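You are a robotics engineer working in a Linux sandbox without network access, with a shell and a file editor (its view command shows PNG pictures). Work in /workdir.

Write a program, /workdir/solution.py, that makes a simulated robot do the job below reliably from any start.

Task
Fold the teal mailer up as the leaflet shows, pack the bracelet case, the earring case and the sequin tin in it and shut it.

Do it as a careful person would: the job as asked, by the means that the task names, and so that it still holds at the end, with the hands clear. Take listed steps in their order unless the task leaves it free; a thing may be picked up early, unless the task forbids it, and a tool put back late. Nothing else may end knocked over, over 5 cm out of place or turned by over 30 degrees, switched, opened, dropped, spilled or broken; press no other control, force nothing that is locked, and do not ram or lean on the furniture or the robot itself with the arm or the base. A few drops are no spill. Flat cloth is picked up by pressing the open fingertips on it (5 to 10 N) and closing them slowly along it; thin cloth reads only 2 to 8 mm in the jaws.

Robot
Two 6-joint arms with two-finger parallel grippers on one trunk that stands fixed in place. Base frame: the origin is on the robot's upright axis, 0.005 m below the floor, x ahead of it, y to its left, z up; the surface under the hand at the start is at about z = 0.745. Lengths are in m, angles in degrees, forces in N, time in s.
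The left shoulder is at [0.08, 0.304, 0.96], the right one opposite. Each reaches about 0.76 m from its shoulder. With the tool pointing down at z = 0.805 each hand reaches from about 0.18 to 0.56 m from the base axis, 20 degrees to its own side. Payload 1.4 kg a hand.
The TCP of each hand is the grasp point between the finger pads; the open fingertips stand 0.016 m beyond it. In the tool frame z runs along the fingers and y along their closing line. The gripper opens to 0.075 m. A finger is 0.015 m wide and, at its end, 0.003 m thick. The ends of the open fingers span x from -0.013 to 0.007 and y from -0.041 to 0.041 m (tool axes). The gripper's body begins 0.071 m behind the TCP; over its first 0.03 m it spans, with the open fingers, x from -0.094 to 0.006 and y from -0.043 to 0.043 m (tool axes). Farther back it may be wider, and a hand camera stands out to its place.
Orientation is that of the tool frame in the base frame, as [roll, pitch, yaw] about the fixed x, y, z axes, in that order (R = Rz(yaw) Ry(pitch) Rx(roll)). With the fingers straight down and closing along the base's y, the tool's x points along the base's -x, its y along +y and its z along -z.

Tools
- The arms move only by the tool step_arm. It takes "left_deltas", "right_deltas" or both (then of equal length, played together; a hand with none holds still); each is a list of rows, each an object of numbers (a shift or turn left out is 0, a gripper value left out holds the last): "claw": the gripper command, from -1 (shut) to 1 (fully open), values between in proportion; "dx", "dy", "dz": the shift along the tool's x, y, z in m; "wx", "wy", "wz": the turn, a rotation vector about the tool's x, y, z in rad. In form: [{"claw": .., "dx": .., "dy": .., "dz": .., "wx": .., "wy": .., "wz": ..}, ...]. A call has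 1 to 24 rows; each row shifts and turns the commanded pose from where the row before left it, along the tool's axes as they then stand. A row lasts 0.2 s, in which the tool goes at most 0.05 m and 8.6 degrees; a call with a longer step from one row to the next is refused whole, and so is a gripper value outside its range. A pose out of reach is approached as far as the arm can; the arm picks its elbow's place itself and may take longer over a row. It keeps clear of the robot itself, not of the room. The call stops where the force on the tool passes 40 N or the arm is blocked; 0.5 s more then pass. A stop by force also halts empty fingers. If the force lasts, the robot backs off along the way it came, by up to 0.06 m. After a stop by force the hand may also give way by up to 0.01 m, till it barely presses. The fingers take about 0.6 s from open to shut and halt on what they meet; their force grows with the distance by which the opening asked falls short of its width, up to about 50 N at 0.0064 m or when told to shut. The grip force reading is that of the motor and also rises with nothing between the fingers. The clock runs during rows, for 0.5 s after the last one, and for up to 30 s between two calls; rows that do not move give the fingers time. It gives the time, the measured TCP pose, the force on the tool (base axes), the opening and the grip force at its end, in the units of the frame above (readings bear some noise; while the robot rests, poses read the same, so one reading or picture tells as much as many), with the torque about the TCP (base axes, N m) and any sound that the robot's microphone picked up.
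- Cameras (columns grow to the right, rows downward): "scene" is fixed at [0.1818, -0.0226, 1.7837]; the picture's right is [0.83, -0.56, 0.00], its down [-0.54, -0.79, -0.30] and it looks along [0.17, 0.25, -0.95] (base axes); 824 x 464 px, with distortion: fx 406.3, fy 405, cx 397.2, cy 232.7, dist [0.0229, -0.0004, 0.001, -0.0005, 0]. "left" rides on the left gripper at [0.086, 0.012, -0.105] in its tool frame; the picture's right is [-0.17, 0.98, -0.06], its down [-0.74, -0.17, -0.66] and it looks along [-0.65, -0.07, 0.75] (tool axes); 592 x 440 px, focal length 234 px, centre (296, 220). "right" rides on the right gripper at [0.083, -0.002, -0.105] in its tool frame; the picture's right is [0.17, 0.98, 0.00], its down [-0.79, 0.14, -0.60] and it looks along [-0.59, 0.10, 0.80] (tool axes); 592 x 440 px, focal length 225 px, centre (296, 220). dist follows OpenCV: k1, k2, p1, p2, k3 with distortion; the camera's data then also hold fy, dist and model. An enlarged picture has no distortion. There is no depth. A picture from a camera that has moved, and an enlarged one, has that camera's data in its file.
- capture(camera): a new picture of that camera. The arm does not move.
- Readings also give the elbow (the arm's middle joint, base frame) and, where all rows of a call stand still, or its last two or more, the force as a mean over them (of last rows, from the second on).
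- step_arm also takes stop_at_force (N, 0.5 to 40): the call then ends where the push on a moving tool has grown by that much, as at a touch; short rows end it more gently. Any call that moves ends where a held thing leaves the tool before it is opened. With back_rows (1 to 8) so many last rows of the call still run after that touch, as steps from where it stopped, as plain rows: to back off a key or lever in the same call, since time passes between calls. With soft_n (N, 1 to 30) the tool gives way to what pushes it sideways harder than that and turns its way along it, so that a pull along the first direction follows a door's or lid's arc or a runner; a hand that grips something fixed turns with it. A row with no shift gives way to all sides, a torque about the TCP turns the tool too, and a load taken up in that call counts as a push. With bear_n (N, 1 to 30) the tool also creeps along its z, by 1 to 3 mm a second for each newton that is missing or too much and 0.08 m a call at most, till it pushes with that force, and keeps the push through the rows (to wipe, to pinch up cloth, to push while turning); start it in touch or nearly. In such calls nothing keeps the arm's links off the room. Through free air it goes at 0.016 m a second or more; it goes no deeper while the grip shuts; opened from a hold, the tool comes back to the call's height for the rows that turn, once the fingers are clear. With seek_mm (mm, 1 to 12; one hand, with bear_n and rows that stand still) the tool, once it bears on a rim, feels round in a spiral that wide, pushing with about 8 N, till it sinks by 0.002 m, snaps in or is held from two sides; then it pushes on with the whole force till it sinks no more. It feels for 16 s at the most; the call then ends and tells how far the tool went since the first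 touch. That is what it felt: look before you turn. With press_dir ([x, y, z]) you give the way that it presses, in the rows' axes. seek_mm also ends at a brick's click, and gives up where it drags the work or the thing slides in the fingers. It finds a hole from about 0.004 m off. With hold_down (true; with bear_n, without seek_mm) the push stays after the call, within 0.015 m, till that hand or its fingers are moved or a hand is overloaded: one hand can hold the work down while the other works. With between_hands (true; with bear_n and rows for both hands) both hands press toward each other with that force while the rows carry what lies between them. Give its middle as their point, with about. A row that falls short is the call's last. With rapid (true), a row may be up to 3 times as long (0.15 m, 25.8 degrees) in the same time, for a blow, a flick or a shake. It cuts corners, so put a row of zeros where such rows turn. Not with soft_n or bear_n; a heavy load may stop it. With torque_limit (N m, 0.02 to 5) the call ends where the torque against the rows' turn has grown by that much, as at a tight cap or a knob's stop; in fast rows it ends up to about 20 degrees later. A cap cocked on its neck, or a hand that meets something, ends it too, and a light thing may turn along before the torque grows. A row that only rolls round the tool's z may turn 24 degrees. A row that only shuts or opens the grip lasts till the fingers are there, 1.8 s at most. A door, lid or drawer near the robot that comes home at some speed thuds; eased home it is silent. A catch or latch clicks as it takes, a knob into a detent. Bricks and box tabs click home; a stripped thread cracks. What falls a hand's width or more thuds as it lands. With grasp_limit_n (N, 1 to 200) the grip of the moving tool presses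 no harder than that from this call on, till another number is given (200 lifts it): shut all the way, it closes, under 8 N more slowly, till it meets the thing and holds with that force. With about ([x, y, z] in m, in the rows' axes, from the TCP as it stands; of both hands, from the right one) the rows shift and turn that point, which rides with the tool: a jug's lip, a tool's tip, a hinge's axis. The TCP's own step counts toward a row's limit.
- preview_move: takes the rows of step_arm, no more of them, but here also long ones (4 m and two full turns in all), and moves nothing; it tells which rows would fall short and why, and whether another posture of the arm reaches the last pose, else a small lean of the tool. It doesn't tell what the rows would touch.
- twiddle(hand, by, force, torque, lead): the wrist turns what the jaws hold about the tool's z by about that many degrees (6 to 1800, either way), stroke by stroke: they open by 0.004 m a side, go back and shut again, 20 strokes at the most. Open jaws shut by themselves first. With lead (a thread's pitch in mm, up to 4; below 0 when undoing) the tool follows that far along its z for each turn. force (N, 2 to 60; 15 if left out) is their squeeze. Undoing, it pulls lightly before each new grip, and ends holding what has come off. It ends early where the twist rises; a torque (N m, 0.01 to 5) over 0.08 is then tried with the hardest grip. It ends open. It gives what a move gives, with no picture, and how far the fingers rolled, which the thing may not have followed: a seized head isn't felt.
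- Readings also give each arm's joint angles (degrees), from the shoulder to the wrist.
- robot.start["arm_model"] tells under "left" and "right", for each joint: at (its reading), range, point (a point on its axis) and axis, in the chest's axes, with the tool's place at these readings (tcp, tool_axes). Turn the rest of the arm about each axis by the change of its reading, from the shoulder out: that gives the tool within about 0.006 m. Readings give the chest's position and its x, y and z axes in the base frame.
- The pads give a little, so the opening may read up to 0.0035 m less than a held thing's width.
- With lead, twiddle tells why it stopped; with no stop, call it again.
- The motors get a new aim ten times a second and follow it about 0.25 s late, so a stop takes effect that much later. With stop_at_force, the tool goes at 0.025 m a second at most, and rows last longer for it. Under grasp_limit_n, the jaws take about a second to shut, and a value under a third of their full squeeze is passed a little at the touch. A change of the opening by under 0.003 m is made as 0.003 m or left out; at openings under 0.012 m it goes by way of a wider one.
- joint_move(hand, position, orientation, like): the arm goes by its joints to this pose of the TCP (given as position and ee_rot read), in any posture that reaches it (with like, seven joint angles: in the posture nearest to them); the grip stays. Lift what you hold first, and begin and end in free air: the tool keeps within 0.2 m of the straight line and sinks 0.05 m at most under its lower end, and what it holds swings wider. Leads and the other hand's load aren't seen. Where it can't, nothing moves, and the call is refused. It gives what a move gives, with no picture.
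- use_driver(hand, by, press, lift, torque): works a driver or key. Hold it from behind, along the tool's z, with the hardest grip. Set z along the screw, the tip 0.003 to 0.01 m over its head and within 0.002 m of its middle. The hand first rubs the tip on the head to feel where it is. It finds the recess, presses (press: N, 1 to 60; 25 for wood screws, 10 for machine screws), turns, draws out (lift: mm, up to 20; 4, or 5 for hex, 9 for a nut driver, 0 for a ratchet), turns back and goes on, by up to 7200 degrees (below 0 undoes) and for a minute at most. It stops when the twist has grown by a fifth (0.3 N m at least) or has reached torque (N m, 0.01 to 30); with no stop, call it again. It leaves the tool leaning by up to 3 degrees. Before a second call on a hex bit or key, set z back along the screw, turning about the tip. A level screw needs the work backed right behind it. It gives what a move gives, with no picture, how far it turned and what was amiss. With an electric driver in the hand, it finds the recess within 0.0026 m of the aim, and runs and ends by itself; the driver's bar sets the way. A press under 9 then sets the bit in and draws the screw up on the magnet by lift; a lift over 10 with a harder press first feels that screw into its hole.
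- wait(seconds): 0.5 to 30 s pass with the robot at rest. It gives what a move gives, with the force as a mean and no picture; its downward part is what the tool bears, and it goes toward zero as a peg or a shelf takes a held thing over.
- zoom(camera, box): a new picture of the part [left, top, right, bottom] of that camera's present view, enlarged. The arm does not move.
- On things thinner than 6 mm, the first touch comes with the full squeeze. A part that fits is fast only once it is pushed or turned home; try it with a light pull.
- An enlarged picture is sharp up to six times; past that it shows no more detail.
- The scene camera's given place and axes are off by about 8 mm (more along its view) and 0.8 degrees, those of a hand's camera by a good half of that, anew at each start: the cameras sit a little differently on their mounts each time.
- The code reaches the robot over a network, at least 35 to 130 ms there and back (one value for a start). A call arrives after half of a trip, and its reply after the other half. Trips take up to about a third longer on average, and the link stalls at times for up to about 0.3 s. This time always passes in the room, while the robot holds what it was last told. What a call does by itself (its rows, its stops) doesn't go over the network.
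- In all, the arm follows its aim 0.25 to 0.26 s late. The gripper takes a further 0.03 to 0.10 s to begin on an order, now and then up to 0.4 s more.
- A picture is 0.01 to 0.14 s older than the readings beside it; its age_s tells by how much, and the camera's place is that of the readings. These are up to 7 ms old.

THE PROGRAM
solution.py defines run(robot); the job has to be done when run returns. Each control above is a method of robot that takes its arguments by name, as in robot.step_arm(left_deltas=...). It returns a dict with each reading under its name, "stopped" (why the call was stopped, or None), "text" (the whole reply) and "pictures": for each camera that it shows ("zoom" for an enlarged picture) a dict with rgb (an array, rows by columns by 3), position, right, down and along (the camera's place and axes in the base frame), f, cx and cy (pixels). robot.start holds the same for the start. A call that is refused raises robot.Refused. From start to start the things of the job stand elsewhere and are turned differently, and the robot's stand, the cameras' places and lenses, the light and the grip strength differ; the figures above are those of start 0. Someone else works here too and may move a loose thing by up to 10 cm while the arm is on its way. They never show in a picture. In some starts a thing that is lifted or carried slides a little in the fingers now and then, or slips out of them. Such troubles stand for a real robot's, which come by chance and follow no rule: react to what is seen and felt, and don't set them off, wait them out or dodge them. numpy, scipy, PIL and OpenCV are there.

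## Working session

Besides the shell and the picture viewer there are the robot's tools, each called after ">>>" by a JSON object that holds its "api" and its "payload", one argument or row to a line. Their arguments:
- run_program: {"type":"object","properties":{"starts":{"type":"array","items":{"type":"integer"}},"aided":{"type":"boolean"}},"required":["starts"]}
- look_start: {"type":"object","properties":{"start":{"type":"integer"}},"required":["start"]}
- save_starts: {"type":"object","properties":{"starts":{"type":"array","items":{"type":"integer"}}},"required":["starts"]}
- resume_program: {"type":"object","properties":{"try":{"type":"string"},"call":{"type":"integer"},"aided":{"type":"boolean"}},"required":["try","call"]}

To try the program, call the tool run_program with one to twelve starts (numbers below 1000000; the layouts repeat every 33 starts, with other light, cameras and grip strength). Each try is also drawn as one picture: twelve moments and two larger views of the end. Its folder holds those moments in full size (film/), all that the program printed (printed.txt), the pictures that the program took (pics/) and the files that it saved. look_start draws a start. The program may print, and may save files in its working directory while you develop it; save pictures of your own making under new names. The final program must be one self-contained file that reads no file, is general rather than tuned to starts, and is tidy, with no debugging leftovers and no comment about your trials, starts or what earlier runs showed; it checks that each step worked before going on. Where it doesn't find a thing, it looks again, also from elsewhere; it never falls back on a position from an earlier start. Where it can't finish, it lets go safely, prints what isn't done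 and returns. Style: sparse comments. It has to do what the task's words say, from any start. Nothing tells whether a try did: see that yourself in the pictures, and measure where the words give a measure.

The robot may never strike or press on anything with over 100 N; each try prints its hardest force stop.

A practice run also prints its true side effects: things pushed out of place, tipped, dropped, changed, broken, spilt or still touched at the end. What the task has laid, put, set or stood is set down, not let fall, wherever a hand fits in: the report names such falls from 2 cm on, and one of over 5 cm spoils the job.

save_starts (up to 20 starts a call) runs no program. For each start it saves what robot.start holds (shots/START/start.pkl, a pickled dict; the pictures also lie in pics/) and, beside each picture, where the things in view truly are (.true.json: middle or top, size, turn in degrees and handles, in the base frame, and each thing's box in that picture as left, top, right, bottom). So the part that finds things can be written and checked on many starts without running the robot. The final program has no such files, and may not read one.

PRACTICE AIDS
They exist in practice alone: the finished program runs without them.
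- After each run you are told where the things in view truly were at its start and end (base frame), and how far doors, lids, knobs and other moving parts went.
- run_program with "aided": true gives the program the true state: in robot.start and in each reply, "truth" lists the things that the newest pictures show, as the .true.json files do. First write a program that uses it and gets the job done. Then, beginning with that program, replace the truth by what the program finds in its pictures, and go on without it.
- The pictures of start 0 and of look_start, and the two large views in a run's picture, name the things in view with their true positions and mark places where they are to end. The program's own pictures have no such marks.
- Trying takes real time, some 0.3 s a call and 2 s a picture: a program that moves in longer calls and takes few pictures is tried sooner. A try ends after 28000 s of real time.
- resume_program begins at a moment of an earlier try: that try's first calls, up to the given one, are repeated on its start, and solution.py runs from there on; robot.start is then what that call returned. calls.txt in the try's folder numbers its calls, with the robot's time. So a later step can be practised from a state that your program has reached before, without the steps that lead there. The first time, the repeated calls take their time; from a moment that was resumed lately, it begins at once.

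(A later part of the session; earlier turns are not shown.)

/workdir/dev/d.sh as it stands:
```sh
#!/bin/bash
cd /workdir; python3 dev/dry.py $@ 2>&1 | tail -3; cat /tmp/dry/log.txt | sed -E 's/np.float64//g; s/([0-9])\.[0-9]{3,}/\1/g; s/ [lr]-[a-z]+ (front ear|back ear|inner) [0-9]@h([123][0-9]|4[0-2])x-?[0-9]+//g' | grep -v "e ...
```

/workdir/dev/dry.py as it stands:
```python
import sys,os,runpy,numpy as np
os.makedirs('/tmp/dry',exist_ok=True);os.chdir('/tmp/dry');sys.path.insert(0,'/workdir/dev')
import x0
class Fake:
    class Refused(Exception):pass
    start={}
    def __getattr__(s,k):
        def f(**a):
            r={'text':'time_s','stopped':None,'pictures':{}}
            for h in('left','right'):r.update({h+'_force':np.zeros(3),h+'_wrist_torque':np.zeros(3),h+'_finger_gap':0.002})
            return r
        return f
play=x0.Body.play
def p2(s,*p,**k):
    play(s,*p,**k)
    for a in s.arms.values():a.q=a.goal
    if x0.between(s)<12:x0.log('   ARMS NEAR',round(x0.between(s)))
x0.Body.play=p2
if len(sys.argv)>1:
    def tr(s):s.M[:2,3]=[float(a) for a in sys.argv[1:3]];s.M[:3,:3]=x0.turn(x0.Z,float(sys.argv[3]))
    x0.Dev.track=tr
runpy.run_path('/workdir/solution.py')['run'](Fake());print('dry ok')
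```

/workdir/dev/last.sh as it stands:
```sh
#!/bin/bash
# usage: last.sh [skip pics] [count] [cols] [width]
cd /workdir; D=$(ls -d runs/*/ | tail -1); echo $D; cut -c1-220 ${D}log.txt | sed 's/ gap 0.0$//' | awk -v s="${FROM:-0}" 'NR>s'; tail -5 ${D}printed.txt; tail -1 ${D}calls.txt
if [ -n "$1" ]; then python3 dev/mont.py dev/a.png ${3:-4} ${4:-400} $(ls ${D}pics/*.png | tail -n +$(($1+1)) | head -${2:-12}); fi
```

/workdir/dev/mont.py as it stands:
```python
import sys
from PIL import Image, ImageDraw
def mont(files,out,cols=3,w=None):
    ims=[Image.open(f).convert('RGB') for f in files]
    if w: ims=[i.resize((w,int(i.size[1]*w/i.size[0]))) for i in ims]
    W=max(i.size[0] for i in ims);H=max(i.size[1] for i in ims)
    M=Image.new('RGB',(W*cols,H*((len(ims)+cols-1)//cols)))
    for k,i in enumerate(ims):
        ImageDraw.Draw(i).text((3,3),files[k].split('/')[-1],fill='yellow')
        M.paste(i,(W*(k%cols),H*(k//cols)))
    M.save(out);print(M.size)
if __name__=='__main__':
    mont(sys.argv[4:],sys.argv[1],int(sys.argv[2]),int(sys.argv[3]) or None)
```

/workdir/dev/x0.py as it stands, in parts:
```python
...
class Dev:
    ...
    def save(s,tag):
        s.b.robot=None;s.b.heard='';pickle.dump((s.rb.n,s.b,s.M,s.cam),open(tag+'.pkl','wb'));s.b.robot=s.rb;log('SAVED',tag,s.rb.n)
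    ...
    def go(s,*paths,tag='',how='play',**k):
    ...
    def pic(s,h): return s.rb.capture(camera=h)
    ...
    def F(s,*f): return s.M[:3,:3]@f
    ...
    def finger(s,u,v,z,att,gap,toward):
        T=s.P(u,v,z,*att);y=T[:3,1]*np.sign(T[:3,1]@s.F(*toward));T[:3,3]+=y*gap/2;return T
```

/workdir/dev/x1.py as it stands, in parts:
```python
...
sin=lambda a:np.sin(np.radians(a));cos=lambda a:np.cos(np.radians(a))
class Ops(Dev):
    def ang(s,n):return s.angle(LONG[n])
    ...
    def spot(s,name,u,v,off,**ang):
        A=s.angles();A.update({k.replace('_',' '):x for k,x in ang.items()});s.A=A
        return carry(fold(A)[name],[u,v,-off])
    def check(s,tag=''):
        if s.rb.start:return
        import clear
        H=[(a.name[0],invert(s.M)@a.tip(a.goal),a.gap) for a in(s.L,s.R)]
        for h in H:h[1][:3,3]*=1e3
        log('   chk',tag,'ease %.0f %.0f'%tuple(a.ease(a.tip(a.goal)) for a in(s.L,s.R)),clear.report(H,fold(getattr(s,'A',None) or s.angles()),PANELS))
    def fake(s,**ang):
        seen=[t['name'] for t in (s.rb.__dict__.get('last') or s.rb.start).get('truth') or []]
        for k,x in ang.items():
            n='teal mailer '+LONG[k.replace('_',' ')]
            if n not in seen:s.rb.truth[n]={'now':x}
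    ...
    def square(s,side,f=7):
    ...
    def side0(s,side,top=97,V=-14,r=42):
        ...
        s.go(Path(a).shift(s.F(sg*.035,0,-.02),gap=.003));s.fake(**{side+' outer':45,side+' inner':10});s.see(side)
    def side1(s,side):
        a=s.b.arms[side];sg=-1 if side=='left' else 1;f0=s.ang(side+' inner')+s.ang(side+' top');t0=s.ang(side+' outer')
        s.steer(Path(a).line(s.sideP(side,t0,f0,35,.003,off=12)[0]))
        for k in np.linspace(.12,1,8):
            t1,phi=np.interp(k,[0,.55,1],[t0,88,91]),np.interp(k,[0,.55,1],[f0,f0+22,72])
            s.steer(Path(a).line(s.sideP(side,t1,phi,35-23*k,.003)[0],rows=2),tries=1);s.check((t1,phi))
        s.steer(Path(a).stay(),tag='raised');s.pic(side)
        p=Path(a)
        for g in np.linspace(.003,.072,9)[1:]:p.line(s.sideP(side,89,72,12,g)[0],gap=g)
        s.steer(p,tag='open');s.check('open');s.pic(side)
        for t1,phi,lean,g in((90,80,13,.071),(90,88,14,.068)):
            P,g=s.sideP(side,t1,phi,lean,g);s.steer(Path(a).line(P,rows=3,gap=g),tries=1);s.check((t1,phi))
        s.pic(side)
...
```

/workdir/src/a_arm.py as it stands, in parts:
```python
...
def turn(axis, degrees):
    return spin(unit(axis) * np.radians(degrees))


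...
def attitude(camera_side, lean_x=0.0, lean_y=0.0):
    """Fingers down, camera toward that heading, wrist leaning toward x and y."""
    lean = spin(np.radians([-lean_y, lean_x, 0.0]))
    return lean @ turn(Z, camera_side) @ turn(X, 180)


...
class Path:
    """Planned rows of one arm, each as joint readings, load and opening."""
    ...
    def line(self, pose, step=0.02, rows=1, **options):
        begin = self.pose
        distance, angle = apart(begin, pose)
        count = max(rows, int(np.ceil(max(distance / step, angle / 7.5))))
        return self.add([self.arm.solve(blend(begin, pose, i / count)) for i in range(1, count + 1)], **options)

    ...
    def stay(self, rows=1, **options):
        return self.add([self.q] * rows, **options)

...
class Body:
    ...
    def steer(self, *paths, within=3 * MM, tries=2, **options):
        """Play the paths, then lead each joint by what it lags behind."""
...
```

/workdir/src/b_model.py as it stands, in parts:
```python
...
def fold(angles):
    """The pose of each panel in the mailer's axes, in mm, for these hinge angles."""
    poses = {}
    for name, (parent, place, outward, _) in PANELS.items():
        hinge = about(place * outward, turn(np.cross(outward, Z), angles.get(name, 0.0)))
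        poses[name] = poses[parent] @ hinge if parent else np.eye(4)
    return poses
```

>>> {"api": "resume_program", "payload": {
  "try": "056_start12",
  "call": 292,
  "aided": true
}}

```text
start 12: the program ran to its end; ended at 519 s after 65 calls; force stops 0; side effects: mailer is still touched; mailer left inner is still touched; picture: runs/059_start12/film.png
truly, at the start (base frame, m): teal mailer middle [0.4, 0.095, 0.742], turned -98.0 degrees; bracelet case middle [0.498, -0.207, 0.758], turned 96.0 degrees; teal mailer inside top [0.404, 0.094, 0.744], turned -98.0 degrees; earring case middle [0.388, -0.193, 0.758], turned 134.0 degrees; sequin tin middle [0.317, -0.218, 0.758], turned -92.0 degrees; teal mailer front wall middle [0.308, 0.107, 0.742], turned to 0.0 degrees (shut 90.0, open 0.0); teal mailer left front ear middle [0.326, 0.228, 0.742], turned to -0.0 degrees (shut 90.0, open 0.0); teal mailer right front ear middle [0.293, -0.014, 0.742], turned to -0.0 degrees (shut 90.0, open 0.0); teal mailer left outer wall middle [0.418, 0.223, 0.742], turned to 0.0 degrees (shut 90.0, open 0.0); teal mailer right outer wall middle [0.383, -0.034, 0.742], turned to 0.0 degrees (shut 90.0, open 0.0); teal mailer back wall middle [0.492, 0.082, 0.742], turned to -0.0 degrees (shut 90.0, open 0.0); teal mailer left wall top middle [0.422, 0.258, 0.742], turned to 0.0 degrees (shut 90.0, open 0.0); teal mailer right wall top middle [0.378, -0.069, 0.742], turned to 0.0 degrees (shut 90.0, open 0.0); teal mailer right inner wall middle [0.373, -0.103, 0.742], turned to 0.0 degrees (shut 90.0, open 0.0); order board middle [0.418, -0.208, 0.745], turned -89.0 degrees; teal mailer left inner wall middle [0.427, 0.292, 0.742],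 turned to 0.0 degrees (shut 90.0, open 0.0)
truly, at the end (base frame, m): teal mailer middle [0.432, 0.113, 0.742], turned -85.0 degrees; bracelet case middle [0.498, -0.207, 0.758], turned 96.0 degrees; teal mailer inside top [0.436, 0.114, 0.744], turned -85.0 degrees; earring case middle [0.388, -0.193, 0.758], turned 134.0 degrees; sequin tin middle [0.317, -0.218, 0.758], turned -92.0 degrees; teal mailer left front ear middle [0.386, 0.205, 0.776], turned to 89.6 degrees (shut 90.0, open 0.0); teal mailer left outer wall middle [0.424, 0.211, 0.774], turned to 89.9 degrees (shut 90.0, open 0.0); teal mailer left inner wall middle [0.425, 0.199, 0.779], turned to 117.9 degrees (shut 90.0, open 0.0); teal mailer left wall top middle [0.424, 0.209, 0.807], turned to 49.4 degrees (shut 90.0, open 0.0); teal mailer right back ear middle [0.479, 0.018, 0.776], turned to 81.2 degrees (shut 90.0, open 0.0); teal mailer right front ear middle [0.402, 0.01, 0.776], turned to 77.7 degrees (shut 90.0, open 0.0); teal mailer right outer wall middle [0.443, -0.016, 0.742], turned to 0.0 degrees (shut 90.0, open 0.0); teal mailer back wall middle [0.498, 0.119, 0.773], turned to 82.2 degrees (shut 90.0, open 0.0); teal mailer front wall middle [0.367, 0.108, 0.773], turned to 82.1 degrees (shut 90.0, open 0.0); teal mailer right wall top middle [0.446, -0.051, 0.742], turned to 0.3 degrees (shut 90.0, open 0.0); teal mailer right inner wall middle [0.449, -0.084, 0.748], turned to 10.9 degrees (shut 90.0, open 0.0)
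truly, parts that move: teal mailer front wall turns from 90 (shut) to 0 (open) degrees: 0 at the start, 0 to 86 on the way, 82.1 at the end; teal mailer left front ear turns from 90 (shut) to 0 (open) degrees: -0 at the start, -0 to 90.2 on the way, 89.6 at the end; teal mailer right front ear turns from 90 (shut) to 0 (open) degrees: -0 at the start, -0 to 81.4 on the way, 77.7 at the end; teal mailer left outer wall turns from 90 (shut) to 0 (open) degrees: 0 at the start, 0 to 90.4 on the way, 89.9 at the end; teal mailer right outer wall turns from 90 (shut) to 0 (open) degrees: 0 at the start, 0 to 0 on the way, 0 at the end; teal mailer back wall turns from 90 (shut) to 0 (open) degrees: -0 at the start, -0 to 85 on the way, 82.2 at the end; teal mailer left wall top turns from 90 (shut) to 0 (open) degrees: 0 at the start, -1.7 to 58.8 on the way, 49.4 at the end; teal mailer right wall top turns from 90 (shut) to 0 (open) degrees: 0 at the start, 0 to 0.3 on the way, 0.3 at the end
```

```bash
cd /workdir; dev/last.sh | sed -E 's/ (Ri|Rt)=-?[0-9]+//g'; 
```

```text
runs/059_start12/
#298 over ears r at103,4,66 err2,-1,-4 F4,-4,0 g 45.6 0.0
  #299 431,113,742 y-85 B=78 F=85 L=-8 Li=32 Rbe=84 Rfe=81
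#300 down r at103,-0,50 err1,-1,1 F4,-6,4 g 23.4 0.1
  #301 432,113,742 y-85 B=85 F=86 L=-9 Li=32 Rbe=84 Rfe=80
  #303 432,113,742 y-85 B=81 F=83 L=-9 Li=32 Rbe=81 Rfe=78 T=19
  #304 432,113,742 y-85 B=81 F=83 L=-9 Li=32 Rbe=81 Rfe=78 T=19
SAVED square 304
#306 hold r at45,-2,2 err4,-2,-3 F2,-2,23 g 59.6 0.1
#311 around l at-204,-14,21 err0,0,1 F-0,1,2 g 23.6 0.1
#312 grip l at-194,-14,42 err-1,-2,-2 F-2,3,-4 g 2.4 25.2
#320 up l at-80,-14,110 err-8,-1,0 F-7,-4,-3 g 2.4 24.8
  #321 432,113,742 y-85 B=81 F=81 Lbe=90 Lfe=90 Li=16 Lo=90 Lt=-1 Rbe=81 Rfe=78
  #324 432,113,742 y-85 B=81 F=81 L=-9 Li=25 Lo=43 Lt=-2 Rbe=81 Rfe=78
SAVED side0 324
#335 raised l at-54,-22,85 err-0,-1,-1 F-1,-1,2 g 2.8 0.0
  #336 432,113,742 y-85 B=81 F=80 Lbe=90 Lfe=90 Li=66 Lo=90 Lt=10 Rbe=81 Rfe=78
#338 open l at-91,-22,79 err1,-1,0 F-1,-1,-0 g 72.2 0.5
  #339 432,113,742 y-85 B=81 F=80 Lbe=88 Lfe=88 Li=73 Lo=83 Lt=10 Rbe=81 Rfe=78
  #342 432,113,742 y-85 B=81 F=80 Lbe=88 Lfe=88 Li=90 Lo=82 Lt=11 Rbe=81 Rfe=78
SAVED side1 342
#343 phi 103 l at-75,-22,53 err-2,-2,-2 F-3,-2,3 g 53.6 0.7
#344 phi 115 l at-76,-22,45 err-0,-1,1 F-3,-4,3 g 50.4 0.7
#345 phi 126 l at-78,-22,37 err-0,2,1 F-1,-1,2 g 44.8 0.4
#346 phi 137 l at-80,-22,31 err-1,3,2 F-1,-1,3 g 39.2 0.9
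  #347 432,113,742 y-85 B=81 F=80 Lbe=90 Lfe=90 Li=127 Lo=90 Lt=10 Rbe=81 Rfe=78
SAVED half 347
#348 shut l at-95,-22,17 err5,4,7 F-3,-6,8 g 19.2 8.5
  #349 432,113,742 y-85 B=81 F=81 Lbe=90 Lfe=90 Li=124 Lo=90 Lt=41 Rbe=81 Rfe=78
SAVED shut 349
#350 drag l at-95,-22,17 err2,3,-2 F0,2,12 g 12.8 9.5
  #351 432,113,742 y-85 B=81 F=81 Lbe=90 Lfe=90 Li=123 Lo=90 Lt=52 Rbe=81 Rfe=78
#352 drag l at-95,-22,17 err1,-4,-15 F0,4,11 g 8.8 24.9
  #353 432,113,742 y-85 B=82 F=82 Lbe=90 Lfe=90 Li=122 Lo=90 Lt=58 Rbe=81 Rfe=78
#354 drag l at-95,-22,17 err-1,-7,-17 F1,3,20 g 8.8 25.0
  #355 432,113,742 y-85 B=82 F=82 Lbe=90 Lfe=90 Li=121 Lo=90 Lt=59 Rbe=81 Rfe=78
  #357 432,113,742 y-85 B=82 F=82 Lbe=90 Lfe=90 Li=118 Lo=90 Lt=49 Rbe=81 Rfe=78
SAVED side2 357
357 519.1 s capture
```

```bash
cd /workdir
python3 - <<'E'
s=open('/workdir/dev/x1.py').read()
a=s.index("    def side1(")
s=s[:a]+'''    def rollP(s,side,t1,phi,lean,gap=None,r=19,V=-18,off=0):
        sg=-1 if side=='left' else 1;h2=np.interp(phi,[28,58,130,180],[0,11,75,80])
        p=s.spot(side+' inner',sg*(168+r),V,off+np.interp(t1+phi,[90,180],[4.5,1.5]),**{side+' outer':t1,side+' top':h2,side+' inner':phi-h2})
        if gap is None:gap=(100.5-sg*p[0])/cos(lean)*MM
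        return s.finger(*p,(turn(Y,sg*lean)@attitude(270,0,-20),),gap,(sg,0,0)),gap
    def side1(s,side):
        a=s.b.arms[side];sg=-1 if side=='left' else 1;f0=s.ang(side+' inner')+s.ang(side+' top');t0=s.ang(side+' outer')
        s.steer(Path(a).line(s.rollP(side,t0,f0,48,.036,r=45,off=18)[0],gap=.036).line(s.rollP(side,t0,f0,48,.036,off=10)[0]));s.check()
        for k in np.linspace(.2,1,5):
            s.steer(Path(a).line(s.rollP(side,t0+(90-t0)*k,f0+8*k,48-18*k,.036)[0],rows=2),tries=1);s.check(k)
        s.pic(side)
        for phi in(50,65,80,95,110,125):
            P,g=s.rollP(side,90,phi,np.interp(phi,[50,125],[28,18]),np.interp(phi,[95,125],[.036,.029]))
            s.steer(Path(a).line(P,rows=3,gap=g,force=3*s.F(-sg*cos(phi)*(phi<90),0,-sin(phi))),tries=1,tag='phi %d'%phi);s.check(phi);log('     ',s.ang(side+' outer'),s.ang(side+' top'),s.ang(side+' inner'))
        s.pic(side)
    def side2(s,side):
        a=s.b.arms[side];p=Path(a)
        for phi in(137,148,159,170,180):
            P,g=s.rollP(side,90,phi,(180-phi)/3.5);p.line(P,rows=2,gap=g-.002)
        s.go(p.stay(3,gap=0),tag='shut',grasp_limit_n=20);s.pic(side);s.save('shut')
        s.go(Path(a).stay(4,force=(0,0,-12)),tag='drag');s.pic(side)
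        s.go(Path(a).line(a.tip(),rows=3,relax=True).stay(4,gap=.04),grasp_limit_n=200);s.pic(side)
'''
open('/workdir/dev/x1.py','w').write(s)
E
cat > solution.py <<'E'
import sys;sys.path.insert(0,'/workdir/dev')
from x1 import *
def run(robot):
    s=d=Ops(robot,'059_start12/side0.pkl');L,R,F=d.L,d.R,d.F
    d.fake(front=81,tuck=17,left_inner=25,left_outer=43,right_inner=11,back=81,lid=-8,left_back_ear=85,right_back_ear=85,left_front_ear=85,right_front_ear=81)
    d.side1('left');d.save('side1')
    d.side2('left');d.save('side2')
E
dev/d.sh | head -30
```

```text
dry ok
      43 0 25
SAVED side1 338
SAVED shut 340
SAVED side2 344
```

```bash
cd /workdir && cat solution.py && wc -l dev/*.py src/*.py
```

```text
import sys;sys.path.insert(0,'/workdir/dev')
from x1 import *
def run(robot):
    s=d=Ops(robot,'059_start12/side0.pkl');L,R,F=d.L,d.R,d.F
    d.fake(front=81,tuck=17,left_inner=25,left_outer=43,right_inner=11,back=81,lid=-8,left_back_ear=85,right_back_ear=85,left_front_ear=85,right_front_ear=81)
    d.side1('left');d.save('side1')
    d.side2('left');d.save('side2')
   18 dev/an2.py
   21 dev/an3.py
   36 dev/an4.py
   21 dev/an5.py
   14 dev/an6.py
    8 dev/an7.py
   15 dev/an8.py
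   53 dev/clear.py
   33 dev/devkit.py
   22 dev/dry.py
   34 dev/e1.py
   33 dev/e2.py
   17 dev/e3.py
   19 dev/e4.py
   11 dev/f1.py
   18 dev/f2.py
   11 dev/f3.py
   13 dev/f4.py
   18 dev/geo.py
   25 dev/kin.py
   33 dev/lib0.py
   25 dev/lib1.py
   13 dev/mont.py
   17 dev/off.py
   14 dev/rect.py
    8 dev/s_move.py
   17 dev/summ.py
   19 dev/top.py
   45 dev/vis.py
   87 dev/x0.py
  233 dev/x1.py
  323 src/a_arm.py
   48 src/b_model.py
 1322 total
```

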